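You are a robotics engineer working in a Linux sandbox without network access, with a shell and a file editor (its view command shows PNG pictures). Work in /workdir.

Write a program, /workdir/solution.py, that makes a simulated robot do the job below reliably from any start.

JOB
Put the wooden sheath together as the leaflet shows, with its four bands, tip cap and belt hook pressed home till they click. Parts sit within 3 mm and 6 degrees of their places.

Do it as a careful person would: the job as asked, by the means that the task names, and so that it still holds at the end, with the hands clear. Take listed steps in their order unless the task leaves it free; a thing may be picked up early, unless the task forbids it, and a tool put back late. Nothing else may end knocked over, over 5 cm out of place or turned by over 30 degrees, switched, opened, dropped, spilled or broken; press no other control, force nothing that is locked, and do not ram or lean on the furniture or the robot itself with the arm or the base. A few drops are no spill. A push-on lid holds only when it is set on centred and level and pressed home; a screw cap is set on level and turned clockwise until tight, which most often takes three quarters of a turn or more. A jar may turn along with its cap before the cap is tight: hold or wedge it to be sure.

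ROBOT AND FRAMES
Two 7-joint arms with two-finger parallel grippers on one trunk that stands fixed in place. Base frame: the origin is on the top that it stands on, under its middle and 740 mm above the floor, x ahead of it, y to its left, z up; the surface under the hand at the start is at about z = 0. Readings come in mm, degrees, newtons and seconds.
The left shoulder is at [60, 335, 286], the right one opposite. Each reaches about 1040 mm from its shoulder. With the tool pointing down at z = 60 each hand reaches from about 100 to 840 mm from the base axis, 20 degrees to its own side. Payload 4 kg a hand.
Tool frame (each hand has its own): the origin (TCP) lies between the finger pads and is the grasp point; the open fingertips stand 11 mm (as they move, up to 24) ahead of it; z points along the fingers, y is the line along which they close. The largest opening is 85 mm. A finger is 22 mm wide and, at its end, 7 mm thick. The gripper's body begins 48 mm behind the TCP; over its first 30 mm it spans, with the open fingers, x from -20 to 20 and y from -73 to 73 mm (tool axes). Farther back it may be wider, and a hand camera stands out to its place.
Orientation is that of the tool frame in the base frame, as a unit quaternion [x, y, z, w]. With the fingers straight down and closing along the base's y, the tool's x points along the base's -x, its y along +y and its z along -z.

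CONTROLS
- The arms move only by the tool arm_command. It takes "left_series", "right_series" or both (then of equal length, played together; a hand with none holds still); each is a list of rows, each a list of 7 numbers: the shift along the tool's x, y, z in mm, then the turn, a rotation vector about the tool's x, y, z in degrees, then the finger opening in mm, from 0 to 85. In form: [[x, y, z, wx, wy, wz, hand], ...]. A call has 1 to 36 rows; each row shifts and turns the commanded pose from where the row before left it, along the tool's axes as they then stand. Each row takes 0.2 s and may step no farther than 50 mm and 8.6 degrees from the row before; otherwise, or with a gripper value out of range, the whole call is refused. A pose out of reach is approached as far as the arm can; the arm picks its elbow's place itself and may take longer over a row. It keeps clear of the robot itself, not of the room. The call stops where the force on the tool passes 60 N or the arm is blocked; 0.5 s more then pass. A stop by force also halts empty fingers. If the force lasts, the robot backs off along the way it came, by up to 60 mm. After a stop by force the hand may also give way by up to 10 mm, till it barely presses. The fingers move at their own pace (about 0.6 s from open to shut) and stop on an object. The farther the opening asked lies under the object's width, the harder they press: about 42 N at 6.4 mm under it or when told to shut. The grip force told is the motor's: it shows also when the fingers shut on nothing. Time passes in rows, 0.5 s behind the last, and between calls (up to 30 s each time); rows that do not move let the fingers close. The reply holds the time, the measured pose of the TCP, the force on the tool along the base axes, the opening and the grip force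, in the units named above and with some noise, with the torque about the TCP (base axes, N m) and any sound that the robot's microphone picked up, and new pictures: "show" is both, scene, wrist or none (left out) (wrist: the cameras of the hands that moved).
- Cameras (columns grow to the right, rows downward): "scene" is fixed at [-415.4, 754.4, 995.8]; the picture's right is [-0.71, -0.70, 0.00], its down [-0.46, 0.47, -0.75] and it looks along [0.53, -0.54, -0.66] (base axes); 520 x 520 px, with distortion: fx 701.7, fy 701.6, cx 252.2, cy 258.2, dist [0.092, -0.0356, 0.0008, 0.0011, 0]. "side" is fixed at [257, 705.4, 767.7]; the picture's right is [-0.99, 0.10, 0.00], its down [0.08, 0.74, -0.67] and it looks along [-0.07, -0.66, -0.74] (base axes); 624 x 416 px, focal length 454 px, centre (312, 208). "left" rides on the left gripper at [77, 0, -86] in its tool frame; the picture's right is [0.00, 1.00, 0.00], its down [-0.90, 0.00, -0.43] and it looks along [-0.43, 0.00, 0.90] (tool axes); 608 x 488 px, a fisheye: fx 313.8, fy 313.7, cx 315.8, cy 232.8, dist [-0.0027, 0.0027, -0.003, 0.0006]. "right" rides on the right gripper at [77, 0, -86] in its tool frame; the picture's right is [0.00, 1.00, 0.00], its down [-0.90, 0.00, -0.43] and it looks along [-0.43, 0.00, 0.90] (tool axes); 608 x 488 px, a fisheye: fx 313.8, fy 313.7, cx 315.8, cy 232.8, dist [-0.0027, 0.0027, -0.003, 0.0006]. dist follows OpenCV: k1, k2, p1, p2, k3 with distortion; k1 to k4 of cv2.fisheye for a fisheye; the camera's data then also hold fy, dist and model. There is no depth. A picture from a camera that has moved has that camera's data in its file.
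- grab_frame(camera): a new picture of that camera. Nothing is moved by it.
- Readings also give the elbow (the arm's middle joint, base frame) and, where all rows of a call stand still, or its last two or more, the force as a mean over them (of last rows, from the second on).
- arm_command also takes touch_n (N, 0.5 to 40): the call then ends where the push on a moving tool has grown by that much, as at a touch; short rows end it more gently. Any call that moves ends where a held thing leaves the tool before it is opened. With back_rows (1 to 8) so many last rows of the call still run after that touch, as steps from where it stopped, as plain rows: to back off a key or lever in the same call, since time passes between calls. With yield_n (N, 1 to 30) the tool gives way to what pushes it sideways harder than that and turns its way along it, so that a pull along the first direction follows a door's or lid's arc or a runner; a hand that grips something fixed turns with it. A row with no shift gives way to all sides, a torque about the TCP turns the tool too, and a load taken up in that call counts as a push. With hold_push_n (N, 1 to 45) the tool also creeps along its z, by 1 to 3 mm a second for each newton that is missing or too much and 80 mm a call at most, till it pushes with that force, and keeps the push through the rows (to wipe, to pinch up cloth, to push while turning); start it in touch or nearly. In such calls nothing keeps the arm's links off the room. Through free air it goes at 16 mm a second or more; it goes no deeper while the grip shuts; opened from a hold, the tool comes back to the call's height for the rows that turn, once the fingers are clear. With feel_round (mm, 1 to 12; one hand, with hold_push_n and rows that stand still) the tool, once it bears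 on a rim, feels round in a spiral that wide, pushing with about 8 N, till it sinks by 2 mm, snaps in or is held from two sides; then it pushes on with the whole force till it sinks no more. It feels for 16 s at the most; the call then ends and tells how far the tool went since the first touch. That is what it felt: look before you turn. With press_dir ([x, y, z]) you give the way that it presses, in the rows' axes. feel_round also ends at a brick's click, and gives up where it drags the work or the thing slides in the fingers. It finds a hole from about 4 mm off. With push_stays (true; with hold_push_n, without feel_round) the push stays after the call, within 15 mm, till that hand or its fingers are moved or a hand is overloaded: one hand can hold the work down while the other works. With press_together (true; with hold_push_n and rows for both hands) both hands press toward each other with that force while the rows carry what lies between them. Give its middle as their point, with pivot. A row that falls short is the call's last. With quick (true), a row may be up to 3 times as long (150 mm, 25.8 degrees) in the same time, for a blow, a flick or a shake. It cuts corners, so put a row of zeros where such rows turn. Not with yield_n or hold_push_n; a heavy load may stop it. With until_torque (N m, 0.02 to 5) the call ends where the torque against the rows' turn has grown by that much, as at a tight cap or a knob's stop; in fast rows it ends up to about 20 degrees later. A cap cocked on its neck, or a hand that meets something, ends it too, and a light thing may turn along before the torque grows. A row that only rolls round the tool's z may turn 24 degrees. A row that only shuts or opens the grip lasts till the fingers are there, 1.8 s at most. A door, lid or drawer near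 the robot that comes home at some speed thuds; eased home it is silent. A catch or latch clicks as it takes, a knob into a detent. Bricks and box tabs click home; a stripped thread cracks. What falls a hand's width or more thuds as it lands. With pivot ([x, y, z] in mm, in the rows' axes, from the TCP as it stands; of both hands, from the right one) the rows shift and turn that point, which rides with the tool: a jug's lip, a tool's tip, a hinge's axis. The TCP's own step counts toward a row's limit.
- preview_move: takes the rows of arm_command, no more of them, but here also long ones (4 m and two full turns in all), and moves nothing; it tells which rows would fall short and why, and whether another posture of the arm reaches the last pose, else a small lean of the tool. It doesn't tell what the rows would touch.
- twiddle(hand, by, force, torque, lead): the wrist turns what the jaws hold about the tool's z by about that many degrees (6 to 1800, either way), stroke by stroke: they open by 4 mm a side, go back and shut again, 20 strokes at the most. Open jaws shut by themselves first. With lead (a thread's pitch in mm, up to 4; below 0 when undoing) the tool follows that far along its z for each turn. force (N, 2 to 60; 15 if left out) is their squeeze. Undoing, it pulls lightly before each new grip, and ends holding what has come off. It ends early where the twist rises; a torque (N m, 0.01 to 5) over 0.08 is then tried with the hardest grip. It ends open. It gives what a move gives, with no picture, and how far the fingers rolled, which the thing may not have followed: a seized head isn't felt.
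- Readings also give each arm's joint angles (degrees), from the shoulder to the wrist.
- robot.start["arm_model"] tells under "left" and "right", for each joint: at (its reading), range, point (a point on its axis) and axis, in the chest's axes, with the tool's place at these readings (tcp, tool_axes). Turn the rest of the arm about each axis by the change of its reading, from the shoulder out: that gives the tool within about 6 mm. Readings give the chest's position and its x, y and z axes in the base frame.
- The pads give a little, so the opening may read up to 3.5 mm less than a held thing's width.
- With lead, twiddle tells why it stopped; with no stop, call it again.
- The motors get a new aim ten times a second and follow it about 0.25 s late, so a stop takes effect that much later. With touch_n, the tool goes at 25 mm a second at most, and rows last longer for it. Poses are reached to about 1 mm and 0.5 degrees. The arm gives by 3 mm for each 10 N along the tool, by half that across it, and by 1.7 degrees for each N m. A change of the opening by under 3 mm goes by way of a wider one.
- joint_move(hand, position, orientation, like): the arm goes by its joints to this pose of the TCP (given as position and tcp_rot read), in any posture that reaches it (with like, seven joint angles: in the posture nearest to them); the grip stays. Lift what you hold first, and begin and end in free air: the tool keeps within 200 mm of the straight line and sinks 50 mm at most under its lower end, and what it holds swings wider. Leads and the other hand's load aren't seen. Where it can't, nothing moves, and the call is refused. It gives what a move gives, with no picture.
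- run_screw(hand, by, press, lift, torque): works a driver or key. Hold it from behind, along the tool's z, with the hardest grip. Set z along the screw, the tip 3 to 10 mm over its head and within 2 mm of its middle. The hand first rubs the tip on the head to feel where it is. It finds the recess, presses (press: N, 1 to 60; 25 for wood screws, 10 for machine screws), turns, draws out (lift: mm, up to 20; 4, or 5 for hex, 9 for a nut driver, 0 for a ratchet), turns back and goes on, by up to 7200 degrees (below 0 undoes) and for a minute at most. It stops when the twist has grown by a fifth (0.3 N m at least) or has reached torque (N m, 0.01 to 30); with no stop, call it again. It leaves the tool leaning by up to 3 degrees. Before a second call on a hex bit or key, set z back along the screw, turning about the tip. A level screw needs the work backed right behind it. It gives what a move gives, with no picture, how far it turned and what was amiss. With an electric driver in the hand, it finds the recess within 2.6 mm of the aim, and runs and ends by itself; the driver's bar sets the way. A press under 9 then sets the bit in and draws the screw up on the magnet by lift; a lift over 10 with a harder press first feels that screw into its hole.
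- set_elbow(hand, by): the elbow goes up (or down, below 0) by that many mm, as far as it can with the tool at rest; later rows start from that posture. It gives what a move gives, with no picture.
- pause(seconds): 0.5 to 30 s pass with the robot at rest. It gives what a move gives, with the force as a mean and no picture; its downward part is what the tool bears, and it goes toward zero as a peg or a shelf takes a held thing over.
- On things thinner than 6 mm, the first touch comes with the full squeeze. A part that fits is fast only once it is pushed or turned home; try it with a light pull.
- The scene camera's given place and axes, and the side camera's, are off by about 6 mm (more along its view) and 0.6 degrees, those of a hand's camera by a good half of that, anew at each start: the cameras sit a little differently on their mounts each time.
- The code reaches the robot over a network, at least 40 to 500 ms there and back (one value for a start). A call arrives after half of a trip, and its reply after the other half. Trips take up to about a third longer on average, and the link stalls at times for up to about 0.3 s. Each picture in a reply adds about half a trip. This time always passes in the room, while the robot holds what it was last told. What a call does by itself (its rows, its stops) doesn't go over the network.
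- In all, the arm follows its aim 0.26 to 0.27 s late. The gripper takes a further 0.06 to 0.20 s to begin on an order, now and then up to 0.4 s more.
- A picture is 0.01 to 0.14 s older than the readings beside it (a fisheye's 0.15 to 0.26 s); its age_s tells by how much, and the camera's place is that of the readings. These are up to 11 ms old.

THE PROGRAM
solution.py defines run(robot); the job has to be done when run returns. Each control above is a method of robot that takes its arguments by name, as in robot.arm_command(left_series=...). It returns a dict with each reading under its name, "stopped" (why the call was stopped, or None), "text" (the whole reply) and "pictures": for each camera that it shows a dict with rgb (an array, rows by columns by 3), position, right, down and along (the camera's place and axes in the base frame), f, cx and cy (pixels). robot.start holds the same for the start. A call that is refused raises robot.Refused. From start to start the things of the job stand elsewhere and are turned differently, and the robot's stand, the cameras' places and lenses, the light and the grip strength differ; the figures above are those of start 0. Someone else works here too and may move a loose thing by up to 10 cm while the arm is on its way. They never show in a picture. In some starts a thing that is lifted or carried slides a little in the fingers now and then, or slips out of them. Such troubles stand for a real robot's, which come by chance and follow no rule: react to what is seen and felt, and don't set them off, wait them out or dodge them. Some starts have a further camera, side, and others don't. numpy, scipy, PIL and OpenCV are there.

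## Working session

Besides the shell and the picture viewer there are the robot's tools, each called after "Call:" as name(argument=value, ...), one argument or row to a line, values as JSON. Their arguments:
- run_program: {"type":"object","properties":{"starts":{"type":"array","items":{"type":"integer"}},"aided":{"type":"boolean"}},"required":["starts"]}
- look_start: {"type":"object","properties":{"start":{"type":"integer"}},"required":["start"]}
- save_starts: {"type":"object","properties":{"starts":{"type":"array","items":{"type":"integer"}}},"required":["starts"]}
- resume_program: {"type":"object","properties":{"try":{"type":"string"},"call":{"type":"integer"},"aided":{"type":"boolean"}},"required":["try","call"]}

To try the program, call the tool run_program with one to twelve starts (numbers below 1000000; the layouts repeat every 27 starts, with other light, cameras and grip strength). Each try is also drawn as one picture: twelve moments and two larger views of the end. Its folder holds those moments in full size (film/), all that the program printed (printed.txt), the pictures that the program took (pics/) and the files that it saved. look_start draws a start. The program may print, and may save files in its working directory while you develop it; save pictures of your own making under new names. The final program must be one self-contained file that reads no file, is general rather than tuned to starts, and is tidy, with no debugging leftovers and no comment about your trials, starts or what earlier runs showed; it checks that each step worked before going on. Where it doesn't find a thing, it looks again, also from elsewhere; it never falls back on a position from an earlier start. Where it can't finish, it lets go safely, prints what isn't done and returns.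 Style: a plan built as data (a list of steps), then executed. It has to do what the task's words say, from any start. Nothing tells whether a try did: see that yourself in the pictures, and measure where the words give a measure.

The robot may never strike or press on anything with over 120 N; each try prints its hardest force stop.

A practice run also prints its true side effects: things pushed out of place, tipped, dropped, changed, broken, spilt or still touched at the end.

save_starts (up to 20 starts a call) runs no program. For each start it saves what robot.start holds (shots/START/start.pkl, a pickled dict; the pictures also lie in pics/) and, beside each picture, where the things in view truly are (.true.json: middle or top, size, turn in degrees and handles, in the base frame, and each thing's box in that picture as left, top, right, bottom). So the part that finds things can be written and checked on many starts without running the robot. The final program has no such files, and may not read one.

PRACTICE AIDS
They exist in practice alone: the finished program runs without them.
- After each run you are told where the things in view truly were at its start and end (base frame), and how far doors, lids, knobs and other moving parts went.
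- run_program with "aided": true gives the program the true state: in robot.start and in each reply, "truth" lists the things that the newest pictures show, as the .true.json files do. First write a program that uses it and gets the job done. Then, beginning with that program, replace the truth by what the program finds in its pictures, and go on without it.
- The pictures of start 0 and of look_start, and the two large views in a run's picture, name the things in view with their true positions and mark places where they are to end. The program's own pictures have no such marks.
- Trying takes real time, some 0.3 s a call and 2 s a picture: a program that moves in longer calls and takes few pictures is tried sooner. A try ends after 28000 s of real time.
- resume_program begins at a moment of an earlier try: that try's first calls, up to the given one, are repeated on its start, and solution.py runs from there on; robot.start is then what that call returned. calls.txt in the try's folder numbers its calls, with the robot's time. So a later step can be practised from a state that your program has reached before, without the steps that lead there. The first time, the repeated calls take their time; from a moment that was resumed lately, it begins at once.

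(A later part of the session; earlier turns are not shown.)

```bash
cd /workdir; cat src/50_arms.py
```

```text
# ---------------------------------------------------------------- the arms and the room they have

UPPER_ARM, FOREARM, LINK_RADIUS = 421.0, 314.0, 55.0
SPAN = 256.0, 726.0         # how near to the shoulder and how far from it the wrist can be
TWIST_LIMIT = 152.0         # of the two rolling wrist joints together
USUAL_ANGLES = [0, 25, 0, 90, 0, 60, 0]
WIDE_OPEN = 85.0


def tips_ahead(opening):
    """How far the fingertips stand ahead of the TCP."""
    return np.sqrt(3600 - (opening / 2 - 5) ** 2) - 35.9


def grip_pose(point, yaw, lean, width, across=0.0):
    """The tool pose that brings the fingertips' edge, at across mm along the tool's x, to a point."""
    return shift(*point) @ pointing(yaw, lean) @ shift(-across, 0, -tips_ahead(width))


def finger_boxes(opening):
    tip, half = tips_ahead(opening), opening / 2
    one = [((-11, half, tip - 38), (11, half + 7, tip)),
           ((-11, half, tip - 44), (11, half + 13, tip - 6)),
           ((-15, half - 2, tip - 55), (15, half + 31, tip - 40))]
    return one + [((a[0], -b[1], a[2]), (b[0], -a[1], b[2])) for a, b in one]


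def body_boxes(opening):
    half = 62 + 11 * opening / WIDE_OPEN
    return [((-20, -half, -95), (20, half, -48)), ((-56, -20, -122), (-30, 20, -84)),
            ((37, -14, -130), (98, 14, -84)), ((30, -47, -170), (81, 47, -142)),
            ((-37, -37, -240), (37, 37, -100)), ((-48, -48, -355), (48, 48, -240))]


@functools.lru_cache(None)
def hand_skin(opening, closing_to):
    """Points on the fingers, all the way as they close, and points on the rest of the hand."""
    sweep = np.linspace(opening, closing_to, int(np.ceil(abs(opening - closing_to) / 24)) + 1)
    fingers = np.vstack([box_skin(*box, 7.5) for width in sweep for box in finger_boxes(width)])
    fingers = fingers[np.argsort(-fingers[:, 2])]
    fingers = fingers[np.unique((fingers / 3).round(), axis=0, return_index=True)[1]]
    body = np.vstack([box_skin(*box, 20 if box[0][2] > -150 else 40) for box in body_boxes(opening)])
    return fingers, body


def shoulder_of(side):
    return np.array([60.0, 335.0 * side, 286.0])


def elbow_of(side, tools, swivel):
    """Where the elbow is when it is swung outward by swivel degrees from its highest place."""
    line = wrist_of(tools) - shoulder_of(side)
    span, way = norm(line)[..., None], unit(line)
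    level = unit(np.cross(UP, way))
    out = np.cross(way, level) * np.cos(np.radians(swivel)) + side * level * np.sin(np.radians(swivel))
    along = (UPPER_ARM ** 2 - FOREARM ** 2 + span ** 2) / (2 * span)
    return shoulder_of(side) + way * along + out * np.sqrt(np.maximum(UPPER_ARM ** 2 - along ** 2, 0))


def posture(side, tools):
    """The wrist's distance from the shoulder, its bend and its twist."""
    wrist, ahead = wrist_of(tools), tools[..., :3, 2]
    forearm = unit(wrist - elbow_of(side, tools, 0))
    level = unit(np.cross(UP, wrist - shoulder_of(side)))
    carried = level - (dot(level, ahead) / (1 + dot(forearm, ahead)))[..., None] * (forearm + ahead)
    twist = np.arctan2(dot(carried, tools[..., :3, 0]), -dot(carried, tools[..., :3, 1]))
    bend = np.arccos(np.clip(dot(forearm, ahead), -1, 1))
    return norm(wrist - shoulder_of(side)), np.degrees(bend), np.degrees(twist)


def upper_arm_rise(side, tools):
    """The upper arm's angle above the level; near 90 the shoulder's joints line up and the elbow swings about."""
    line, upper = wrist_of(tools) - shoulder_of(side), elbow_of(side, tools, 0) - shoulder_of(side)
    return np.degrees(np.arctan2(upper[..., 2], dot(upper[..., :2], unit(line[..., :2]))))


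def strain(side, tools):
    """Near 0 where the arm is at ease, growing toward its limits."""
    span, bend, twist = posture(side, tools)
    return (np.maximum(0, SPAN[0] + 40 - span) / 40 + np.maximum(0, span - SPAN[1] + 40) / 40
            + np.maximum(0, 20 - bend) / 20 + (twist / TWIST_LIMIT) ** 4)


def own_stand():
    """The post in the robot's middle and the two arms' columns."""
    post = [prism(circle(50), 0, 50), corners((-110, -30, 0), (70, 30, 110)), prism(circle(22) - (3, 0), 0, 220), prism(circle(30) - (45, 0), 0, 900)]
    return post + [prism(circle(52) + (60, 335 * side), 0, 360) for side in (1, -1)]


class Room:
    """The heights of all that stands on the table, and the wall behind it."""

    CORNER, SIZE, MARGINS = np.array([-250.0, -750.0]), 1500, (1.5, 8.0)

    def __init__(self, solids, wall):
        self.wall_normal, self.wall_distance = wall
        self.heights = np.zeros((2, self.SIZE, self.SIZE), np.float32)
        for solid in sorted(solids + own_stand(), key=lambda s: s[:, 2].max()):
            for heights, margin in zip(self.heights, self.MARGINS):
                grown = (solid[:, None, :2] + circle(margin, 8)).reshape(-1, 2) - self.CORNER
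                outline = cv2.convexHull((grown[:, ::-1] * 8).round().astype(np.int32))
                cv2.fillConvexPoly(heights, outline, float(solid[:, 2].max()), shift=3)

    def gap(self, points, wide=True):
        """How far each set of points stays above everything."""
        cells = np.clip(points[..., :2] - self.CORNER + 0.5, 0, self.SIZE - 1).astype(np.int32)
        return (points[..., 2] - self.heights[int(wide)][cells[..., 0], cells[..., 1]]).min(-1)

    def wall_gap(self, points):
        return self.wall_distance - points @ self.wall_normal

    def in_reach(self, side, tools):
        span, bend, twist = posture(side, tools)
        return ((span > SPAN[0]) & (span < SPAN[1]) & (bend < 108) & (np.abs(twist) < TWIST_LIMIT)
                & (upper_arm_rise(side, tools) < 78) & (self.wall_gap(elbow_of(side, tools, 22)) > LINK_RADIUS))

    def hand_gaps(self, tools, opening, closing_to):
        """The fingers' height above things with the narrow and the wide margin, and the body's."""
        fingers, body = (placed(tools, skin) for skin in hand_skin(round(opening), round(closing_to)))
        free = np.minimum(self.wall_gap(body).min(-1), self.wall_gap(fingers).min(-1)) > 15
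        return self.gap(fingers, wide=False), self.gap(fingers), np.where(free, self.gap(body), -1.0)


def link_line(a, b, count=8):
    return a[..., None, :] + (b - a)[..., None, :] * np.linspace(0, 1, count)[:, None]


class Arm:
    """Another arm as an obstacle."""

    def __init__(self, side, tool, opening, elbow=None):
        elbow = elbow_of(side, tool, 15) if elbow is None else elbow
        self.hand = cKDTree(placed(tool, np.vstack(hand_skin(round(opening), round(opening)))))
        self.links = cKDTree(np.vstack([link_line(shoulder_of(side), elbow, 16), link_line(elbow, wrist_of(tool), 12)]))

    def gap(self, side, tools, opening):
        """How near an arm with these tool poses comes to this one."""
        def nearest(tree, points):
            return np.minimum(tree.query(points, distance_upper_bound=200)[0].min(-1), 200)

        fingers, body = hand_skin(round(opening), round(opening))
        skin = placed(tools, np.vstack([fingers[::6], body[::2]]))
        elbows = elbow_of(side, tools, 15)
        links = np.concatenate([link_line(shoulder_of(side), elbows), link_line(elbows, wrist_of(tools))], -2)
        return np.min([nearest(self.hand, skin), nearest(self.links, skin) - LINK_RADIUS,
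                       nearest(self.hand, links) - LINK_RADIUS, nearest(self.links, links) - 2 * LINK_RADIUS], 0)


def sketch_ways(side, start, goal):
    """Ways from one tool pose to another, as stances: up, across and down. The lowest and straightest come first."""
    first, last = to_stance(start), to_stance(goal)
    short = wrap(last[3] - first[3])
    chance = np.random.default_rng(0)
    detours = [None, (400, 60 * side, 0.5), (420, 260 * side, 0.5), (540, 0, 0.5), (330, -100 * side, 0.5), (290, 570 * side, 0.3)]
    detours += [(chance.uniform(200, 600), side * chance.uniform(-200, 450), chance.uniform()) for _ in range(25)]
    for detour in detours:
        for level, swing in itertools.product((0, 75, 110, 160, 230, 310, 380), (short, short - 360 * np.sign(short))):
            end = np.r_[last[:3], first[3] + swing, last[4:]]
            across = [np.r_[s[:2], max(s[2], level), s[3:]] for s in (first, end)]
            if detour:
                part_way = across[0] + (across[1] - across[0]) * detour[2]
                across.insert(1, np.r_[detour[:2], part_way[2:4], 0, 0])
            if level == 0 or level > min(first[2], last[2]):
                yield [first, *across, end]


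def free_ways(room, other, side, start, goal, opening, load=None, headroom=18.0):
    """Those of the ways on which the arm stays in its range and clear of everything."""
    at_start, at_goal = other.gap(side, np.array([start, goal]), opening)
    arm_gap = min(at_start - 4, max(at_goal - 4, 4), 25)
    for way in sketch_ways(side, start, goal):
        whole = np.vstack([[start], blend(way, 25, 8)])
        span, bend, twist = posture(side, whole)
        elbow_gap, rise = room.wall_gap(elbow_of(side, whole, 22)), upper_arm_rise(side, whole)
        limits = [(np.abs(twist), TWIST_LIMIT + 8), (-span, 4 - SPAN[0]), (span, SPAN[1] + 4), (bend, 112),
                  (-elbow_gap, -LINK_RADIUS), (rise, 83)]
        if np.abs(np.diff(twist)).max() > 90 or any(value.max() > max(limit, value[0] + 3) for value, limit in limits):
            continue
        high = blend([way[1], *way[1:-1]], 14, 5)
        _, fingers, body = room.hand_gaps(high, opening, opening)
        if fingers.min() < headroom or body.min() < headroom / 2:
            continue
        if load is not None and room.gap(placed(high, load)).min() < headroom / 2:
            continue
        if other.gap(side, whole, opening).min() > arm_gap:
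            yield way


# ---------------------------------------------------------------- driving the robot

class Hand:
    """One hand: its readings, its moves and its pictures."""

    def __init__(self, rig, name, side):
        self.rig, self.name, self.side = rig, name, side
        self.opening = WIDE_OPEN
        self.mount = inverse(self.tool) @ View(rig.reply["pictures"][name]).pose      # the camera in the tool's frame
        self.load = None                        # the thing in the fingers
        self.grasp, self.gripped = None, 0.0    # how they took it, and how wide it was then

    def reading(self, what):
        return np.array(self.rig.reply[f"{self.name}_{what}"], float)

    @property
    def tool(self):
        pose = shift(*self.reading("position"))
        pose[:3, :3] = Rotation.from_quat(self.reading("tcp_rot")).as_matrix()
        return pose

    pose = tool

    @property
    def width(self):
        return float(self.reading("gripper_width"))

    @property
    def other(self):
        return next(hand for hand in self.rig.hands if hand is not self)

    def has_load(self):
        return self.load is not None and self.width > self.gripped - 2.5

    def as_obstacle(self):
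        return Arm(self.side, self.tool, self.width, self.reading("elbow"))

    def rows(self, tools):
        steps = inverse(np.vstack([[self.tool], tools[:-1]])) @ tools
        return [[*map(float, to_six(step)), float(self.opening)] for step in steps]

    def line_to(self, goal, step=25.0):
        first, last = to_stance(self.tool), to_stance(goal)
        last[3] = first[3] + wrap(last[3] - first[3])
        return blend([first, last], step, 6)

    def move(self, goal, step=25.0, **how):
        """Go straight to a tool pose; tells whether the move was stopped."""
        return self.rig.play({self: self.line_to(goal, step)}, **how)

    def rise(self, by, step=25.0, **how):
        return self.move(shift(z=by) @ self.tool, step, **how)

    def settle(self, goal, within=0.4, step=25.0):
        """Go to a tool pose and take out what is left of the error; the arm's joints stick a little, so it may take some goes."""
        aim = goal
        for attempt in range(8):
            if self.move(aim, step, still=1):
                raise Trouble(f"the {self.name} hand was stopped")
            error = to_six(inverse(self.tool) @ goal)
            if norm(error[:3] * (1, 1, 0.6)) < within + 0.07 * attempt and norm(error[3:]) < 0.6:
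                return
            aim = self.tool @ from_six(0.7 * error)
        if norm(error[:3]) > 2.5:
            raise Trouble(f"the {self.name} hand fell short of its aim")

    def ease(self):
        """Give way to what pushes on the hand, till hardly any force is left."""
        self.move(self.tool, still=2)
        for _ in range(4):
            force = self.reading("mean force")
            if norm(force) < 1.6:
                return
            self.move(shift(*0.6 * force) @ self.tool, 1.0, still=3)

    def grip(self, *openings):
        """Bring the fingers to some openings, one after the other."""
        self.opening = openings[-1]
        self.rig.send({self: [[0.0] * 6 + [float(opening)] for opening in np.repeat([*openings, self.opening], 2)]})

    def is_wound(self):
        """Whether the shoulder or the wrist has flipped over, which leaves the arm little room to move."""
        angles = self.reading("joint angles")
        return angles[1] < -5 or np.abs(angles[[0, 2, 4]]).max() > 125

    def swing_to(self, tool):
        """Go to a tool pose by the joints, into the arm's usual posture."""
        self.rig.take(self.rig.robot.joint_move(hand=self.name, position=tool[:3, 3].tolist(), like=USUAL_ANGLES,
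                                                orientation=Rotation.from_matrix(tool[:3, :3]).as_quat().tolist()))

    def can_follow(self, way):
        tools = blend(way, 60, 20)
        tools = tools[np.unique(np.linspace(0, len(tools) - 1, 36).round().astype(int))]
        return "fall short" not in self.rig.robot.preview_move(**{f"{self.name}_series": self.rows(tools)})["text"]

    def follow(self, way, room):
        """Drive along a way, in legs between which the elbow is kept up and off the wall; tells if it arrived."""
        tools = blend(way, 28 if self.load else 45, 8)
        leg = 6 if room.wall_gap(shoulder_of(self.side)) < 250 else 14
        for i in range(0, len(tools), leg):
            if self.rig.play({self: tools[i:i + leg]}, still=int(i + leg >= len(tools))):
                raise Trouble(f"the {self.name} arm was stopped on its way")
            self.tuck_elbow(room)
            if norm(self.tool[:3, 3] - tools[i:i + leg][-1, :3, 3]) > 8:
                return False
        return True

    def tuck_elbow(self, room):
        elbow = self.reading("elbow")
        below = elbow_of(self.side, self.tool, 0)[2] - elbow[2]
        if below > (10 if room.wall_gap(elbow) < LINK_RADIUS + 70 else 40):
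            self.rig.take(self.rig.robot.set_elbow(hand=self.name, by=float(below)))

    def picture(self):
        return View(self.rig.robot.grab_frame(camera=self.name)["pictures"][self.name], self)


class Rig:
    """The robot: both hands, its newest readings and what it has heard."""

    def __init__(self, robot):
        self.robot, self.reply = robot, robot.start
        self.clicks = self.pops = 0         # how often a part was heard to snap home, and to come loose
        self.hands = Hand(self, "left", 1), Hand(self, "right", -1)

    def take(self, reply):
        self.reply = reply
        heard = " ".join(re.findall(r"heard:(.*)", reply["text"]))
        self.clicks, self.pops = self.clicks + heard.count("snap"), self.pops + heard.count("pop")
        return reply["stopped"]

    def send(self, rows, **how):
        """Run some hands' rows, together; tells why they were stopped, if they were."""
        for i in range(0, max(map(len, rows.values())), 36):
            stopped = self.take(self.robot.arm_command(**{f"{hand.name}_series": rows[hand][i:i + 36] for hand in rows}, **how))
            if stopped:
                return stopped
        return None

    def play(self, ways, still=0, **how):
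        """Move hands through tool poses, and then hold them still for some rows."""
        return self.send({hand: hand.rows(tools) + [[0.0] * 6 + [float(hand.opening)]] * still for hand, tools in ways.items()}, **how)
```

```bash
cd /workdir; cat src/70_handling.py src/90_plan.py
```

```text
# ---------------------------------------------------------------- taking things up and putting them down

@dataclass(eq=False)
class Grasp:
    """A hand with one of a thing's holds, where the thing has a certain pose."""
    hand: Hand
    hold: Hold
    pose: np.ndarray
    opening: float = WIDE_OPEN
    cost: float = 0.0

    @property
    def tool(self):
        return self.pose @ self.hold.pose


def grasp_costs(bench, room, hand, tools, width):
    """What it costs to have a hand at each tool pose, round something so wide, and how far to open it there."""
    costs, openings = np.full(len(tools), np.inf), np.full(len(tools), width + 16)
    able = np.flatnonzero((tools[:, 2, 2] < -0.48) & (np.abs(tools[:, 2, 1]) < 0.6))
    able = able[room.in_reach(hand.side, tools[able]) & room.in_reach(hand.side, shift(z=HOVER) @ tools[able])]
    effort = strain(hand.side, tools[able]) + 0.3 * (hand is not bench.active)
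    marks = circle(60, 3) @ np.eye(2, 3)
    for other, tool, price in bench.setbacks:
        effort += price * (other is hand) * (norm(placed(tools[able], marks) - placed(tool, marks)).max(-1) < 25)
    for slack, price, if_close in ((16, 0.0, 3.0), (8, 1.0, 1.5)) if len(able) else ():
        narrow, wide, body = room.hand_gaps(tools[able], width + slack, width)
        cost = np.where((narrow > 0.2) & (body > 2), effort + price + if_close * (wide < 0) + ramp(body, 20, 0), np.inf)
        better = cost < costs[able]
        costs[able[better]], openings[able[better]] = cost[better], width + slack
    return costs, openings


def grasp_table(bench, room, shape, poses, pairs=None):
    """The easiest grasp for each hand and hold (the rows) at each of some poses (the columns), with the other arm parked."""
    turned, table = np.array(poses)[:, None] @ np.array(shape.twins), []
    for hand, hold in pairs or itertools.product(bench.hands, HOLDS[shape]):
        tools = (turned @ hold.pose).reshape(-1, 4, 4)
        costs, openings = grasp_costs(bench, room, hand, tools, hold.width)
        across = np.isfinite(costs) & (hand.side * wrist_of(tools)[:, 1] < 0)
        if across.any():
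            gaps = bench.parked_arms[hand.other].gap(hand.side, shift(z=HOVER) @ tools[across], hold.width + 16)
            costs[across] += np.where(gaps > 10, 2 * ramp(gaps, 50, 10), np.inf)
        costs, openings = costs.reshape(turned.shape[:2]), openings.reshape(turned.shape[:2])
        table.append([Grasp(hand, hold, turned[i, j], openings[i, j], costs[i, j] + hold.cost / 2) for i, j in enumerate(costs.argmin(1))])
    return table


def costs_of(grasps):
    return np.vectorize(lambda grasp: grasp.cost, otypes=[float])(grasps)


def ends_at(bench, thing, goals):
    """For each hand and hold, the easiest grasp with which a thing can be left at one of some poses."""
    ends = [min(row, key=lambda grasp: grasp.cost) for row in grasp_table(bench, bench.room(thing), thing.shape, goals)]
    return [replace(end, cost=np.inf) if end.hold.rough else end for end in ends]


def stations(room, shape, count=5):
    """Poses on clear parts of the table's middle at which a thing may be put down for a while."""
    grid = table_grid((420, 0), 240, 30).reshape(-1, 3)
    clear = cv2.distanceTransform((room.heights[0] == 0).astype(np.uint8), cv2.DIST_L2, 3)[tuple((grid[:, :2] - room.CORNER).astype(int).T)]
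    worth = np.minimum(clear, 70) - 0.08 * norm(grid - (380, 0, 0)) - 1000 * (room.wall_gap(grid) < 150)
    rests, poses = [], []
    for rest in (rest @ shift(*shape.middle) @ look @ shift(*-shape.middle) for rest in shape.rests[:3] for look in shape.looks):
        if not any(np.allclose((rest @ twin)[2], other[2]) for twin in shape.twins for other in rests):
            rests.append(rest)
    for _ in range(count):
        spot = grid[worth.argmax()]
        worth -= 500 * (norm(grid - spot) < 110)
        poses += [shift(*spot) @ turn(z=yaw) @ rest for rest in rests for yaw in YAWS[::2]]
    poses = np.array(poses)
    return poses[room.gap(placed(poses, shape.skin)) > -0.5]


def plan_move(bench, thing, ends):
    """The grasp to take a thing with and the one to leave it with: one of its ends, or a station on the way there. None if there is no way."""
    room = bench.room(thing)
    for graze in (0, 2):
        takes = [row[0] for row in grasp_table(bench, bench.room(thing, graze), thing.shape, [thing.pose])]
        if np.isfinite(costs_of(takes).min()):
            break
    else:
        return None
    puts, values = list(ends), costs_of(ends)
    if (costs_of(takes) + values).min() > 7 and len(poses := stations(room, thing.shape)):
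        table = grasp_table(bench, room, thing.shape, poses)
        costs = costs_of(table)
        for _ in range(4):
            by_way_of = costs + (costs + values[:, None]).min(0) + 3
            for row in np.flatnonzero(by_way_of.min(1) < values):
                values[row], puts[row] = by_way_of[row].min(), table[row][by_way_of[row].argmin()]
    totals = costs_of(takes) + values
    return None if np.isinf(totals.min()) else (takes[totals.argmin()], puts[totals.argmin()])


def close_on(bench, hand, thing, hold):
    """Come down on a thing from over it and grip it."""
    tool = thing.pose @ hold.pose
    if hand.move(shift(z=16) @ tool, 10, touch_n=5) or hand.settle(shift(z=15) @ tool, 1.0) or hand.move(shift(z=1.5) @ tool, 5, touch_n=5):
        bench.setbacks.append((hand, tool, 5))
        raise Trouble(f"the fingers met something on their way to the {thing.shape.name}")
    hand.settle(tool, 0.7)
    hand.grip(0.0)
    if abs(hand.width - hold.width + 0.5) > 2.5:
        if not mix_up(bench, thing, hand.width - hold.width) and not thing.carrier:
            thing.lose()
        raise Trouble(f"the fingers hold {hand.width:.0f} mm of the {thing.shape.name}, not {hold.width:.0f}")


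def mix_up(bench, thing, excess):
    """A band that is a size or two off in the fingers is another of the bands; tells whether the two were swapped."""
    size = BANDS.index(thing.shape) - round(excess / 5) if thing.shape in BANDS else -1
    if not 0 <= size < len(BANDS) or thing.carrier or (other := bench.brass[size]).carrier or other is thing:
        return False
    thing.seat, thing.lost, other.seat, other.lost = other.seat, other.lost, thing.seat, thing.lost
    return True


def take(bench, thing, grasp):
    """Look at a thing from close over it and grip it; the fingers centre it."""
    hand, thing.pose = grasp.hand, grasp.pose
    hand.opening = grasp.opening
    bench.hover(hand, grasp.tool)
    thing.misses += 1
    confirm(bench, thing, hand.picture(), lengthwise=thing.shape is not SHEATH)
    moved = norm(thing.middle - placed(grasp.pose, thing.shape.middle))
    if moved > 10:
        raise Trouble(f"the {thing.shape.name} has shifted")
    if moved > 2:
        hand.move(shift(z=HOVER) @ thing.pose @ grasp.hold.pose)
    close_on(bench, hand, thing, grasp.hold)
    thing.ride(hand)
    thing.seat = from_six(to_six(thing.seat @ grasp.hold.pose) * (1, 0, 1, 0, 1, 0)) @ inverse(grasp.hold.pose)
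    hand.load, hand.gripped, hand.grasp, thing.misses = thing, hand.width, grasp, 0


def lift(hand, by):
    if hand.rise(min(by, 6.0), 3) or hand.rise(by - 6, 12, still=1) or not hand.has_load():
        raise Trouble(f"the {hand.load.shape.name} did not come up")


def look_in_hand(bench, hand, views):
    """Find how a thing sits in the fingers, in which it may have slid or tipped."""
    thing = hand.load
    others = [other for other in bench.known() if other.carrier and other is not thing]
    pose, support = fit(thing.shape, thing.pose, views, (0.5, 0.03, 0.1, 0.03, 1.0, 0.1), others=others, axes=hand.tool)
    if not hand.has_load() or (support < 0.25 and thing.shape is not PEG):
        raise Trouble(f"the {thing.shape.name} does not sit in the fingers as it should")
    if support > 0.3:
        thing.pose = pose


def let_go(hand, opening, carrier=None):
    """Open the fingers by degrees, so that the thing gets no jolt."""
    steps = hand.width + np.array([-3.1, 0, 3.1])
    hand.grip(*steps[steps > 3.1], max(opening, hand.width + 6.2))
    thing, hand.load = hand.load, None
    thing.ride(carrier)


def put_down(bench, grasp):
    hand, thing, pose = grasp.hand, grasp.hand.load, grasp.pose.copy()
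    if thing is bench.body:
        pose[2, 3] = rest_height(bench, thing)
    tool = pose @ inverse(thing.seat)
    bench.hover(hand, tool)
    if not hand.move(shift(z=4) @ tool, 10, touch_n=4):
        hand.settle(shift(z=3.5) @ tool, 1.0)
        hand.move(shift(z=-1 if thing is bench.body else -0.3) @ tool, 0.7, touch_n=6 if thing.shape.colour == "wood" else 2)
    if not hand.has_load() or hand.tool[2, 3] > tool[2, 3] + 8:
        raise Trouble(f"the {thing.shape.name} did not get down to the table")
    let_go(hand, grasp.opening)
    thing.pose = pose
    hand.rise(HOVER, 12)


def fetch(bench, thing, ends):
    """Get a thing into a hand, held as one of its ends needs, which is given; on the way it may be put down and taken anew."""
    for _ in range(12):
        if (thing.misses > 2 and thing is not bench.body) or not (move := plan_move(bench, thing, ends)):
            break
        first, last = move
        try:
            take(bench, thing, first)
        except NoWay:
            continue
        lift(first.hand, HOVER)
        if last in ends:
            return last
        put_down(bench, last)
    bench.blocked = thing
    raise Trouble(f"no way was found to move the {thing.shape.name}")


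def carry(bench, thing, goals):
    put_down(bench, fetch(bench, thing, ends_at(bench, thing, goals)))


def stow(bench, hand):
    """Put the held thing down on a clear part of the table."""
    room, shape = bench.room(hand.load), hand.load.shape
    grasps = grasp_table(bench, room, shape, stations(room, shape), [(hand, hand.grasp.hold)])[0]
    put_down(bench, min(grasps, key=lambda grasp: grasp.cost))


def gap_to(thing, points):
    return norm(placed(thing.pose, thing.shape.skin)[:, None] - points).min()


def move_away(bench, thing, points, distance):
    """Carry a thing to the nearest free place that is this far from some points; tells whether there was a way."""
    room, steps, skin = bench.room(thing), table_grid((0, 0), 180, 15).reshape(-1, 3), thinned(thing.shape.skin, 8)
    foot = np.r_[thing.middle[:2], placed(thing.pose, thing.shape.points)[:, 2].min()]
    poses = np.array([shift(*step[:2] + foot[:2]) @ turn(z=yaw) @ shift(*-foot) @ thing.pose for step in steps for yaw in (0, -20, 20)])
    skins = placed(poses, skin)
    free = (room.gap(skins) > -0.5) & (room.wall_gap(skins).min(1) > 100) & (cKDTree(points).query(skins)[0].min(1) > distance)
    effort = norm(skins - placed(thing.pose, skin)).max(1) + 0.6 * norm(skins.mean(1) - (400, 0, 0))
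    goals = poses[free][np.argsort(effort[free])[:12]]
    if not len(goals) or not plan_move(bench, thing, ends_at(bench, thing, goals)):
        return False
    carry(bench, thing, goals)
    return True


def nudge(bench, thing):
    """Push a thing a little way toward free room with the shut fingers, so that it comes to lie anew."""
    points, options = placed(thing.pose, thing.shape.skin), []
    rooms, low, high = [bench.room()] + [bench.room(thing)] * 3, points[:, 2].min(), points[:, 2].max()
    pushers = np.array([centred(0, max(0.6 * high + 0.4 * low - 2, 1.5), yaw, lean, 0) for yaw in YAWS[::2] for lean in (0, -30, 30, -55)])
    for way, hand in itertools.product(circle(1) @ np.eye(2, 3), bench.hands):
        if rooms[1].gap(points + 35 * way, wide=False) > -1:
            starts = shift(*thing.middle * (1, 1, 0) - (((thing.middle - points) @ way).max() + 20) * way) @ pushers
            costs = np.max([grasp_costs(bench, room, hand, shift(*15 * k * way) @ starts, 0)[0] for k, room in enumerate(rooms)], 0)
            costs += 2 * (1 + starts[:, 2, 2]) + norm(thing.middle + 35 * way - (400, 0, 0)) / 20 + (rooms[1].gap(points + 50 * way) < -1)
            options.append((costs.min(), hand, starts[costs.argmin()], way))
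    cost, hand, start, way = min(options, key=lambda option: option[0], default=(np.inf,) * 4)
    if np.isfinite(cost):
        hand.opening = 0.0
        bench.hover(hand, start)
        if not hand.move(start, 8, touch_n=4):
            hand.move(shift(*45 * way) @ start, 5, touch_n=8)
        hand.rise(HOVER, 12)
        thing.lose()


def make_room(bench):
    """Help the fingers get at a thing: move the nearest thing that can be moved away from it, or else nudge it."""
    blocked, spot = bench.blocked, bench.blocked.middle[None]
    near = [thing for thing in bench.loose() if thing is not blocked and gap_to(thing, spot) < (70 if blocked.misses <= 2 else 30)]
    blocked.misses = 0
    for thing in sorted(near, key=lambda thing: gap_to(thing, spot)):
        if move_away(bench, thing, spot, max(gap_to(thing, spot) + 25, 50)):
            return
    if blocked is not bench.body:
        nudge(bench, blocked)
# ---------------------------------------------------------------- the plan

MOST_TRIES = 10     # of one step


@dataclass
class Step:
    name: str
    done: callable
    action: callable
    tries: int = 0


def inspect(bench):
    look_over(bench)
    bench.inspected = all(part.home for part in (*bench.brass, bench.hook))


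def make_plan(bench):
    """The leaflet's steps in their order, each with the test that tells whether it is done."""
    def pegs_in():
        return sum(peg.carrier is bench.body for peg in bench.pegs)

    plan = [Step("find the leaflet", lambda: bench.wall is not None, find_room),
            Step("look the table over", lambda: bench.surveyed, survey)]
    plan += [Step("have the front at hand", lambda: bench.front not in bench.things or lies_flat(bench.front), clear_back)]
    plan += [Step(f"put peg {count} in", lambda count=count: pegs_in() >= count, set_peg) for count in (1, 2, 3, 4)]
    plan += [Step("lay the front on the pegs", lambda: bench.body.shape is SHEATH, set_front)]
    for part in bench.brass:
        name = part.shape.name
        plan += [Step(f"slide {name} on", lambda part=part: part.carrier is bench.body, functools.partial(thread, part=part))]
        plan += [Step(f"square the halves with {name}", lambda: bench.squared, square_halves)] * (part is bench.brass[0])
        plan += [Step(f"press {name} home", lambda part=part: part.home, functools.partial(press, part=part))]
    return plan + [Step("put the belt hook in", lambda: bench.hook.carrier is bench.body, set_hook),
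                   Step("press the belt hook home", lambda: bench.hook.home, press_hook),
                   Step("check the finished sheath", lambda: bench.inspected, inspect)]


def note_drops(bench):
    """Account for what has slipped out of the fingers."""
    for hand in bench.hands:
        if hand.load:
            hand.grip(0.0)
        if hand.load and not hand.has_load():
            thing, hand.load = hand.load, None
            if on_sheath(bench, thing):
                thing.ride(bench.body)
            elif thing is bench.body and on_sheath(bench, hand.other.load):
                thing.ride(hand.other)
            else:
                thing.lose()


def set_aside(bench, hand):
    """Put the held thing back where it was taken from if that is clear, else on a clear spot, or failing that down where it is."""
    thing = hand.load
    try:
        if bench.room(thing).gap(placed(hand.grasp.pose, thing.shape.skin), wide=False) > -3:
            put_down(bench, hand.grasp)
        else:
            stow(bench, hand)
    except Trouble:
        hand.rise(-max(placed(thing.pose, thing.shape.points)[:, 2].min(), 0), 5, touch_n=4)
        let_go(hand, min(hand.width + 14, WIDE_OPEN))
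        thing.lose()
        hand.rise(HOVER, 12)


def free_hands(bench):
    """After trouble: leave on the table whatever the hands hold, and draw them clear."""
    note_drops(bench)
    for hand in bench.hands:
        if not hand.load:
            hand.grip(hand.opening or min(hand.width + 14, WIDE_OPEN))
            hand.rise(max(70 - hand.tool[2, 3], 0), 12)
        elif on_sheath(bench, hand.load, -25) and not on_sheath(bench, hand.load):
            hand.move(shift(*35 * bench.body.pose[:3, 0]) @ hand.tool, 5, touch_n=10)
    if any(on_sheath(bench, hand.load) for hand in bench.hands):
        lay_down(bench)
    for hand in sorted(bench.hands, key=lambda hand: hand.load is not bench.body):
        if hand.load:
            set_aside(bench, hand)


def note_parting(bench):
    """A sheath that has gone astray before any band was on it may have come apart, so it is put together anew."""
    body = bench.body
    if body.lost and body.shape is SHEATH and not any(part.carrier is body for part in bench.brass):
        body.shape = BACK
        bench.front.lose()
        bench.things += [bench.front, *bench.pegs]


def start_afresh(bench):
    """Trust no place any more, and look the table over again."""
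    bench.doubted = [thing for thing in bench.known() if not thing.carrier]
    for thing in bench.doubted:
        thing.lost = True
    bench.surveyed = bench.stand_chosen = False


def heed_pops(bench, pops):
    """A pop means that some part has come loose, so the parts are pressed again till a click has made up for it."""
    clicked = [part for part in (*bench.brass, bench.hook) if part.clicked]
    all_fast = bench.rig.clicks - bench.rig.pops == len(clicked)
    for part in clicked:
        part.home = all_fast or (part.home and bench.rig.pops == pops)
    bench.inspected &= bench.rig.pops == pops


def attempt(bench, name, action):
    """Tells whether an action went through without trouble."""
    try:
        action(bench)
    except Exception as trouble:
        print(f"{name}: {trouble}")
        return False
    return True


def recover(bench, failures):
    """Get ready to try a step again, after so many failures in a row."""
    if not attempt(bench, "free the hands", free_hands):
        attempt(bench, "free the hands", free_hands)
    if bench.blocked and not attempt(bench, "make room", make_room):
        attempt(bench, "free the hands", free_hands)
    bench.blocked = None
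    note_parting(bench)
    if failures % 3 == 0:
        start_afresh(bench)


def run(robot):
    bench, failures = Bench(robot), 0
    plan = make_plan(bench)
    while (step := next((step for step in plan if not step.done()), None)) and step.tries < MOST_TRIES:
        step.tries, pops = step.tries + 1, bench.rig.pops
        attempt(bench, "unwind the arms", Bench.unwind)
        failures = 0 if attempt(bench, step.name, step.action) else failures + 1
        if failures:
            recover(bench, failures)
        heed_pops(bench, pops)
    for hand in bench.hands:
        hand.rise(max(150 - hand.tool[2, 3], 0))
    left = [step.name for step in plan if not step.done()]
    print("Not done: " + ", ".join(left) if left else "The sheath is put together.")
```

```bash
cd /workdir; cat src/65_survey.py src/75_joining.py
```

```text
# ---------------------------------------------------------------- looking the table over

SURE = 0.53         # the least score at which a thing counts as recognised


def find_room(bench):
    """Find the leaflet, and with it the wall, before any wide move; if need be the hands rise and look round."""
    hands = {hand.name: hand for hand in bench.hands}
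    views = [View(picture, hands.get(name)) for name, picture in bench.rig.robot.start["pictures"].items()]
    rolls = {hand: min(-50, 50, key=lambda roll: abs(posture(hand.side, hand.tool @ turn(z=roll))[2])) for hand in bench.hands}
    for _ in range(5):
        pose = find_leaflet(views)
        if pose is not None:
            return bench.note_leaflet(pose)
        for hand in bench.hands:
            hand.rise(max(330 - hand.tool[2, 3], 0))
            hand.move(hand.tool @ turn(z=rolls[hand]), still=1)
            views.append(hand.picture())
    raise Trouble("the leaflet is not in sight")


def sweep(bench, spots, distance=380.0, lean=-15.0):
    views = [bench.look(np.array([x, y, 0.0]), distance, lean) for x, y in spots]
    return [view for view in views if view]


def table_spots(bench):
    """Points to look at so that the whole table is seen, in a zigzag along the wall."""
    normal = bench.wall[0]
    if abs(normal[0]) > 0.5:
        return np.array([(x, y) for k, y in enumerate((400, 130, -130, -400)) for x in (380, 130)[::(-1) ** k]])
    return np.array([(x, normal[1] * y) for k, x in enumerate((130, 380, 630, 880)) for y in (60, -190)[::(-1) ** k]])


def calibrate_camera(bench, hand):
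    middle = bench.free_spot(hand)
    for spot in (middle, middle + (-70, 120 * hand.side, 0)):
        toward = np.degrees(np.arctan2(*(shoulder_of(hand.side) - spot)[1::-1]))
        stances = [(-110, -15, 230, (0, 70)), (-60, 15, 190, (-60, 0)), (0, -15, 190, (0, -90)),
                   (0, -15, 190, (0, 90)), (60, 15, 230, (60, 0)), (110, -15, 190, (0, -70))]
        views = [bench.look(spot + placed(turn(z=toward), (*aside, 0)), distance, lean, (toward + yaw, False), [hand])
                 for yaw, lean, distance, aside in stances]
        if calibrate(hand, [view for view in views if view], spot) >= 35:
            return


def missing(things):
    return [thing for thing in things if thing.lost]


def lies_flat(half):
    return not half.lost and half.middle[2] < half.shape.middle[2] + 2.5


def find_perched(bench, guess, view):
    """The front's pose if it has fallen onto the back near a guess, to lie on it or lean against it; else None."""
    middle, yaw, rated = placed(guess, BACK.middle), heading(guess), []
    views = [view, *filter(None, (bench.look(middle, 240, 15, (yaw + side, False)) for side in (90, -90)))]
    for flip, aside, (z, roll) in itertools.product((0, 180), (0, -16, 16), ((11, 0), (20, 0), (10, 21), (10, -21), (5, 12), (5, -12))):
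        frame = shift(*middle[:2], z) @ turn(z=yaw + flip)
        pose = frame @ shift(y=aside) @ turn(x=roll) @ shift(-FRONT.middle[0])
        pose, support = fit(FRONT, pose, views, (30, 30, 1, 1, 0.3, 15), (14, 10, 7, 5, 3, 2), axes=frame)
        rated.append((support + 0.3 * np.mean([pits_seen(each, FRONT, pose) for each in views]), pose))
    score, pose = max(rated, key=lambda entry: entry[0])
    return pose if score > 0.55 and pits_seen(view, FRONT, pose) > 0.4 and not lies_flat(Thing(FRONT, pose)) else None


def find_halves(bench, views):
    halves, wrong = [thing for thing in (bench.body, bench.front) if thing in bench.things], []
    for _ in range(3):
        guess = find_half(views, [bench.leaflet, *bench.known(), *wrong], 13 if bench.body.shape is BACK else 22) if missing(halves) else None
        view = guess is not None and bench.look(placed(guess, BACK.middle), 240, yaw=(heading(guess) + 90, True))
        if not view:
            return
        rated = []
        for half in halves:
            riders = [Thing(thing.shape, guess @ thing.seat) for thing in bench.things if thing.carrier is half]
            pose, support = fit(half.shape, shift(z=rest_height(bench, half)) @ guess, [view], reaches=(12, 8, 5, 3, 2), others=riders)
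            rated.append((support + 0.3 * pits_seen(view, half.shape, pose), support, half, pose))
        _, support, half, pose = max(rated, key=lambda entry: entry[0])
        may_have_fallen = bench.surveyed and support < 0.78 and bench.front in missing(halves)
        if may_have_fallen and (perched := find_perched(bench, guess, view)) is not None:
            bench.front.pose = perched
        elif support > 0.6:
            half.pose = pose
        else:
            wrong.append(Thing(BACK, guess))


def rest_height(bench, thing):
    """How far the bands on a thing keep it off the table."""
    return 1.8 * any(band.carrier is thing for band in bench.brass)


def study(bench, views, spot, shapes, floor):
    """Each shape's score and pose from a close look at a spot, and from a slanting one where that leaves doubt."""
    view = bench.look(spot, 175) or bench.look(spot, 260)
    if not view:
        return None
    results = [recognise([view, *views], shape, spot, floor, bench.known()) for shape in shapes]
    (score, pose), shape = max(zip(results, shapes), key=lambda entry: entry[0][0])
    middle = placed(pose, shape.middle)
    if not has_footing(bench, middle[None], floor)[0]:
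        return None
    plain = shape is PEG or (shape is not HOOK and score > SURE + 0.05 and abs(pose[2, 2]) > 0.95)
    if not plain and score > SURE - 0.2 and (side := bench.look(middle, 175, 30, (heading(pose) + 90, True))):
        results = [recognise([side, view], shape, middle, floor, bench.known()) for shape in shapes]
    return results


def visit(bench, views, spots, shapes, floor, count):
    """Study spots till so many showed one of the shapes; for each of those, every shape's score and pose."""
    found, seen, spots = [], [], [spot for spot in spots if bench.wall[1] - spot @ bench.wall[0] > 20][:count + 6]
    while spots and len(found) < count:
        spot = spots.pop(np.argmin([norm(spot - bench.active.tool[:3, 3]) for spot in spots[:count - len(found)]]))
        if any(norm(placed(thing.pose, thing.shape.skin) - spot).min() < 12 - 7 * (thing.shape is PEG) for thing in seen):
            continue
        if results := study(bench, views, spot, shapes, floor):
            (score, pose), shape = max(zip(results, shapes), key=lambda entry: entry[0][0])
            thing = Thing(shape, pose)
            if score > SURE + 0.08 * bool(floor) and all(norm(thing.middle - other.middle) > 5 for other in seen):
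                found.append(results)
                seen.append(thing)
    return found


def has_footing(bench, points, floor):
    """Whether small things at these points would lie on something so high; on the back, clear of its holes."""
    if floor != BACK_HEIGHT:
        feet = points[:, None] * (1, 1, 0) + np.c_[circle(1.5, 4), np.full(4, floor)]
        return np.abs(bench.room().gap(feet, wide=False)) < 5
    x, y, _ = placed(inverse(bench.body.pose), points).T
    on_back = (x > -10) & (x < 338) & (y > -half_width(x) - 3) & (y < np.maximum(half_width(x), 42 - 0.5 * x) + 3)
    return on_back & (norm(np.c_[x, y][:, None] - HOLES).min(1) > 4.5)


def way_round(bench, thing, pose):
    """Of the poses that look the same, the one most like the thing's last; at first, the parts point the way the halves do."""
    models = [thing] if thing.seat is not None else [other for other in (bench.leaflet, bench.body, bench.front) if not other.lost]
    return max((pose @ look for look in thing.shape.looks), key=lambda trial: sum((trial * model.pose)[:3, :3].sum() for model in models))


def find_kind(bench, views, things, z, radius, floor=0.0):
    """Find those of some like-coloured things that are missing."""
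    things = missing(things)
    if not things:
        return
    shapes, colour = list(dict.fromkeys(thing.shape for thing in things)), things[0].shape.colour
    masks = [thing for thing in bench.known() if thing.shape.colour == colour or (shapes == [PEG] and not (floor and thing is bench.body))]
    masks += [Thing(PEG, bench.body.pose @ shift(*hole, 4)) for hole in HOLES if floor == BACK_HEIGHT]
    spots = find_spots(views, colour, floor + z, radius, [bench.leaflet, *masks])
    if floor and spots:
        spots = list(np.array(spots)[has_footing(bench, np.array(spots), floor)])
    found = visit(bench, views, spots, shapes, floor, len(things))
    if not found:
        return
    results = [[result[shapes.index(thing.shape)] for result in found] for thing in things]
    scores = [[score + 0.3 * (thing.seat is not None and norm(thing.middle - placed(pose, thing.shape.middle)) < 5) for score, pose in row]
              for thing, row in zip(things, results)]
    for i, j in zip(*linear_sum_assignment(scores, maximize=True)):
        if results[i][j][0] > SURE - 0.08:
            things[i].pose = way_round(bench, things[i], results[i][j][1])


def take_stock(bench, views, floors=(0.0,)):
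    """Find whichever of the missing things these views show; the brass parts and the hook may lie at any of some heights."""
    find_halves(bench, views)
    if bench.plate.lost and (pose := find_plate(views, [bench.leaflet, *bench.known()])) is not None:
        bench.plate.pose = pose
    for floor in floors:
        find_kind(bench, views, bench.brass, 14, 15, floor)
        find_kind(bench, views, [bench.hook], 15, 10, floor)
    pegs = [peg for peg in bench.pegs if peg in bench.things]
    if bench.body.shape is BACK and not bench.body.lost:
        find_kind(bench, views, pegs, 8, 3.5, BACK_HEIGHT)
    find_kind(bench, views, pegs, 7, 3.5)


def survey(bench):
    """Look at everything; a thing that is not made out this time is taken to be where it was, if nothing else is there."""
    views = sweep(bench, table_spots(bench))
    for hand in sorted(bench.hands, key=lambda hand: hand is not bench.active):
        calibrate_camera(bench, hand)
    pose, support = fit(LEAFLET, bench.leaflet.pose, views, reaches=(8, 5, 3))
    if support > 0.3:
        bench.note_leaflet(pose)
    take_stock(bench, views)
    for thing in missing(bench.doubted):
        thing.lost = any(norm(other.middle - thing.middle) < 12 for other in bench.known())
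    bench.surveyed = True


def locate(bench, *things):
    """Make sure of knowing where things are: look where a missing one last was, then all over, at last slantwise and on top of things."""
    for thing in things:
        if thing.lost and thing.seat is not None:
            take_stock(bench, sweep(bench, thing.middle[:2] + [(45, 45), (-45, -45)], 330, 0))
        if thing.lost:
            take_stock(bench, sweep(bench, table_spots(bench)))
        if thing.lost:
            take_stock(bench, sweep(bench, table_spots(bench) + (70, -90), lean=15), (0.0, 16.0, 29.0))
        if thing.lost:
            raise Trouble(f"the {thing.shape.name} is nowhere to be seen")


def look_at_body(bench, lean=-15.0):
    """A picture of the whole back or sheath from its side."""
    body = bench.body
    locate(bench, body)
    view = bench.look(body.middle, 220, lean, (heading(body.pose) + 90, True))
    if not view:
        raise Trouble(f"no hand got a view of the {body.shape.name}")
    confirm(bench, body, view)
    return view


def confirm(bench, thing, view, lengthwise=True):
    """Refine where a thing lies from a close view, which has to be the clearer the more it differs; else the thing counts as lost."""
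    others = [other for other in bench.known() if other is not thing]
    freedom = FLAT if lengthwise else (0.03, *FLAT[1:])
    pose, support = fit(thing.shape, thing.pose, [view], freedom, others=others, axes=turn(z=heading(thing.pose)))
    moved = norm(placed(pose, thing.shape.middle) - thing.middle)
    if support < np.interp(moved, (2, 7), (0.25 if thing.shape is PEG else 0.35, 0.6)):
        thing.lose()
        raise Trouble(f"the {thing.shape.name} is not where it was")
    thing.pose = pose
# ---------------------------------------------------------------- pegs, front and hook: what goes in from above

PEG_SEATS = [shift(x, y, 12) for x, y in HOLES]
FRONT_SEAT = shift(z=BACK_HEIGHT)
HOOK_SEAT = shift(SLOT_X, 0, BACK_HEIGHT + SLOT_Z)


def sink(bench, hand, seat, depth, force):
    """Lower the held part into its seat on the body; where it lands on a rim, try a little aside, and at last feel round."""
    tool = bench.body.pose @ seat @ inverse(hand.load.seat)

    def is_in():
        if not hand.has_load():
            raise Trouble(f"the {hand.load.shape.name} slipped out of the fingers")
        return hand.tool[2, 3] - tool[2, 3] < 2.5

    if hand.move(shift(z=depth + 4) @ tool, 8, touch_n=4):
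        raise Trouble(f"the {hand.load.shape.name} met something over its place")
    for aside in [(0, 0), *circle(1.0, 5)[[0, 2, 4, 1, 3]], (0, 0)]:
        hand.rise(max(tool[2, 3] + depth + 2 - hand.tool[2, 3], 0), 2)
        hand.settle(shift(*aside, depth + 2) @ tool, 0.35)
        hand.rise(-depth - 3, 1.5, touch_n=force / 2)
        if is_in():
            return
    down = [float(value) for value in -hand.tool[2, :3]]
    bench.rig.play({hand: hand.tool[None]}, still=2, hold_push_n=force, feel_round=4, press_dir=down)
    if not is_in():
        hand.rise(depth + 6, 5)
        raise Trouble(f"the {hand.load.shape.name} did not go in")


def bring_over(bench, thing, seats, aside=0.0):
    """Fetch a part, bring it over the easiest of some seats and look at it and the body from there; gives grasp and seat."""
    locate(bench, bench.body, thing)
    end = fetch(bench, thing, ends_at(bench, thing, [bench.body.pose @ seat for seat in seats]))
    on_body = inverse(bench.body.pose) @ end.pose
    tools = [bench.body.pose @ shift(y=side * aside) @ on_body @ inverse(thing.seat) for side in (1, -1)]
    if not aside or not bench.go(end.hand, shift(z=HOVER) @ tools[1]):
        bench.hover(end.hand, tools[0])
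    view = end.hand.picture()
    look_in_hand(bench, end.hand, [view])
    confirm(bench, bench.body, view)
    return end, on_body


def clear_back(bench):
    """Find the front; if it has fallen onto the back, lay it aside."""
    body, front = bench.body, bench.front
    if front.lost:
        body.lose()
        locate(bench, front)
    if not lies_flat(front):
        beneath = shift(*front.pose[:2, 3]) @ turn(z=heading(front.pose))
        end = fetch(bench, front, [Grasp(hand, hold, front.pose) for hand, hold in itertools.product(bench.hands, HOLDS[FRONT])])
        body.pose = beneath if body.lost else body.pose
        stow(bench, end.hand)
        body.lose()


def free_holes(bench):
    taken = [peg.seat[:3, 3] for peg in bench.pegs if peg.carrier is bench.body]
    return [seat for seat in PEG_SEATS if all(norm(seat[:3, 3] - place) > 5 for place in taken)]


def count_pegs(bench):
    """Look slantwise at the back, so that a peg's dark top shows beside its hole, and note which holes have one."""
    view, body = look_at_body(bench, 30), bench.body
    tops = placed(body.pose @ np.array(PEG_SEATS), prism(circle(1.2, 6), 6.5, 6.5))
    for seat, top, dark in zip(PEG_SEATS, tops, view.sample(view.share("dark"), tops).mean(1)):
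        there = [peg for peg in bench.pegs if not peg.lost and norm(peg.middle - top.mean(0)) < 10]
        if there and dark < 0.25 and view.shows(top).all():
            there[0].lose()
        elif not there and dark > 0.7 and (lost := missing(bench.pegs)):
            lost[0].carrier, lost[0].seat, lost[0].lost = body, seat, False


def set_peg(bench):
    """Put one more peg in: first those that stand about on the back, last those that lie or have to be looked for."""
    peg = min((peg for peg in bench.pegs if peg.carrier is not bench.body), key=lambda peg: (peg.lost, peg.lost or -peg.middle[2]))
    if peg.lost:
        count_pegs(bench)
    if peg.carrier is bench.body:
        return
    end, seat = bring_over(bench, peg, free_holes(bench))
    sink(bench, end.hand, seat, 7, 8)
    let_go(end.hand, end.opening, bench.body)
    peg.seat = seat
    end.hand.rise(HOVER, 12)


def set_front(bench):
    count_pegs(bench)
    if free_holes(bench):
        raise Trouble("a peg does not stand in its hole")
    end, seat = bring_over(bench, bench.front, [FRONT_SEAT], aside=65)
    end.hand.move(shift(z=HOVER) @ bench.body.pose @ seat @ inverse(bench.front.seat), 15)
    sink(bench, end.hand, seat, 9, 8)
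    let_go(end.hand, end.opening, bench.body)
    end.hand.rise(HOVER, 12)
    bench.body.shape = SHEATH
    bench.things = [thing for thing in bench.things if thing.carrier is not bench.body]
    confirm(bench, bench.body, end.hand.picture())


def press_down(hand, force):
    """Press down gently with up to this force and ease off again."""
    hand.rise(-12, 0.7, touch_n=force)
    hand.rise(max(hand.reading("force")[2], 0) / 3, 0.7)


def set_hook(bench):
    end, seat = bring_over(bench, bench.hook, [HOOK_SEAT])
    hand, hook, clicks = end.hand, bench.hook, bench.rig.clicks
    sink(bench, hand, seat, 9, 8)
    if bench.rig.clicks == clicks:
        press_down(hand, 10)
    let_go(hand, end.opening, bench.body)
    hook.seat = seat
    hook.clicked = hook.home = bench.rig.clicks > clicks
    hand.rise(HOVER, 12)


def press_hook(bench):
    """Press on the hook's back with the shut fingers."""
    look_over(bench)
    hook, room = bench.hook, bench.room()
    if hook.carrier is not bench.body:
        return
    tools = np.array([grip_pose(placed(hook.pose, (0, 0, 19)), yaw, lean, 0) for yaw in YAWS for lean in (0, -15, 15)])
    costs = np.array([grasp_costs(bench, room, hand, tools, 0)[0] + 3 * (1 + tools[:, 2, 2]) for hand in bench.hands])
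    side, i = np.unravel_index(costs.argmin(), costs.shape)
    hand = bench.hands[side]
    hand.opening = 0.0
    bench.hover(hand, tools[i])
    confirm(bench, bench.body, hand.picture())
    hand.settle(shift(z=2) @ tools[i], 0.7, 10)
    clicks = bench.rig.clicks
    press_down(hand, 12 if hook.clicked else 20)
    hand.rise(HOVER, 12)
    hook.clicked = hook.home = hook.clicked or bench.rig.clicks > clicks
    if not hook.home:
        hook.ride(None)
        raise Trouble("the belt hook did not click home")
```

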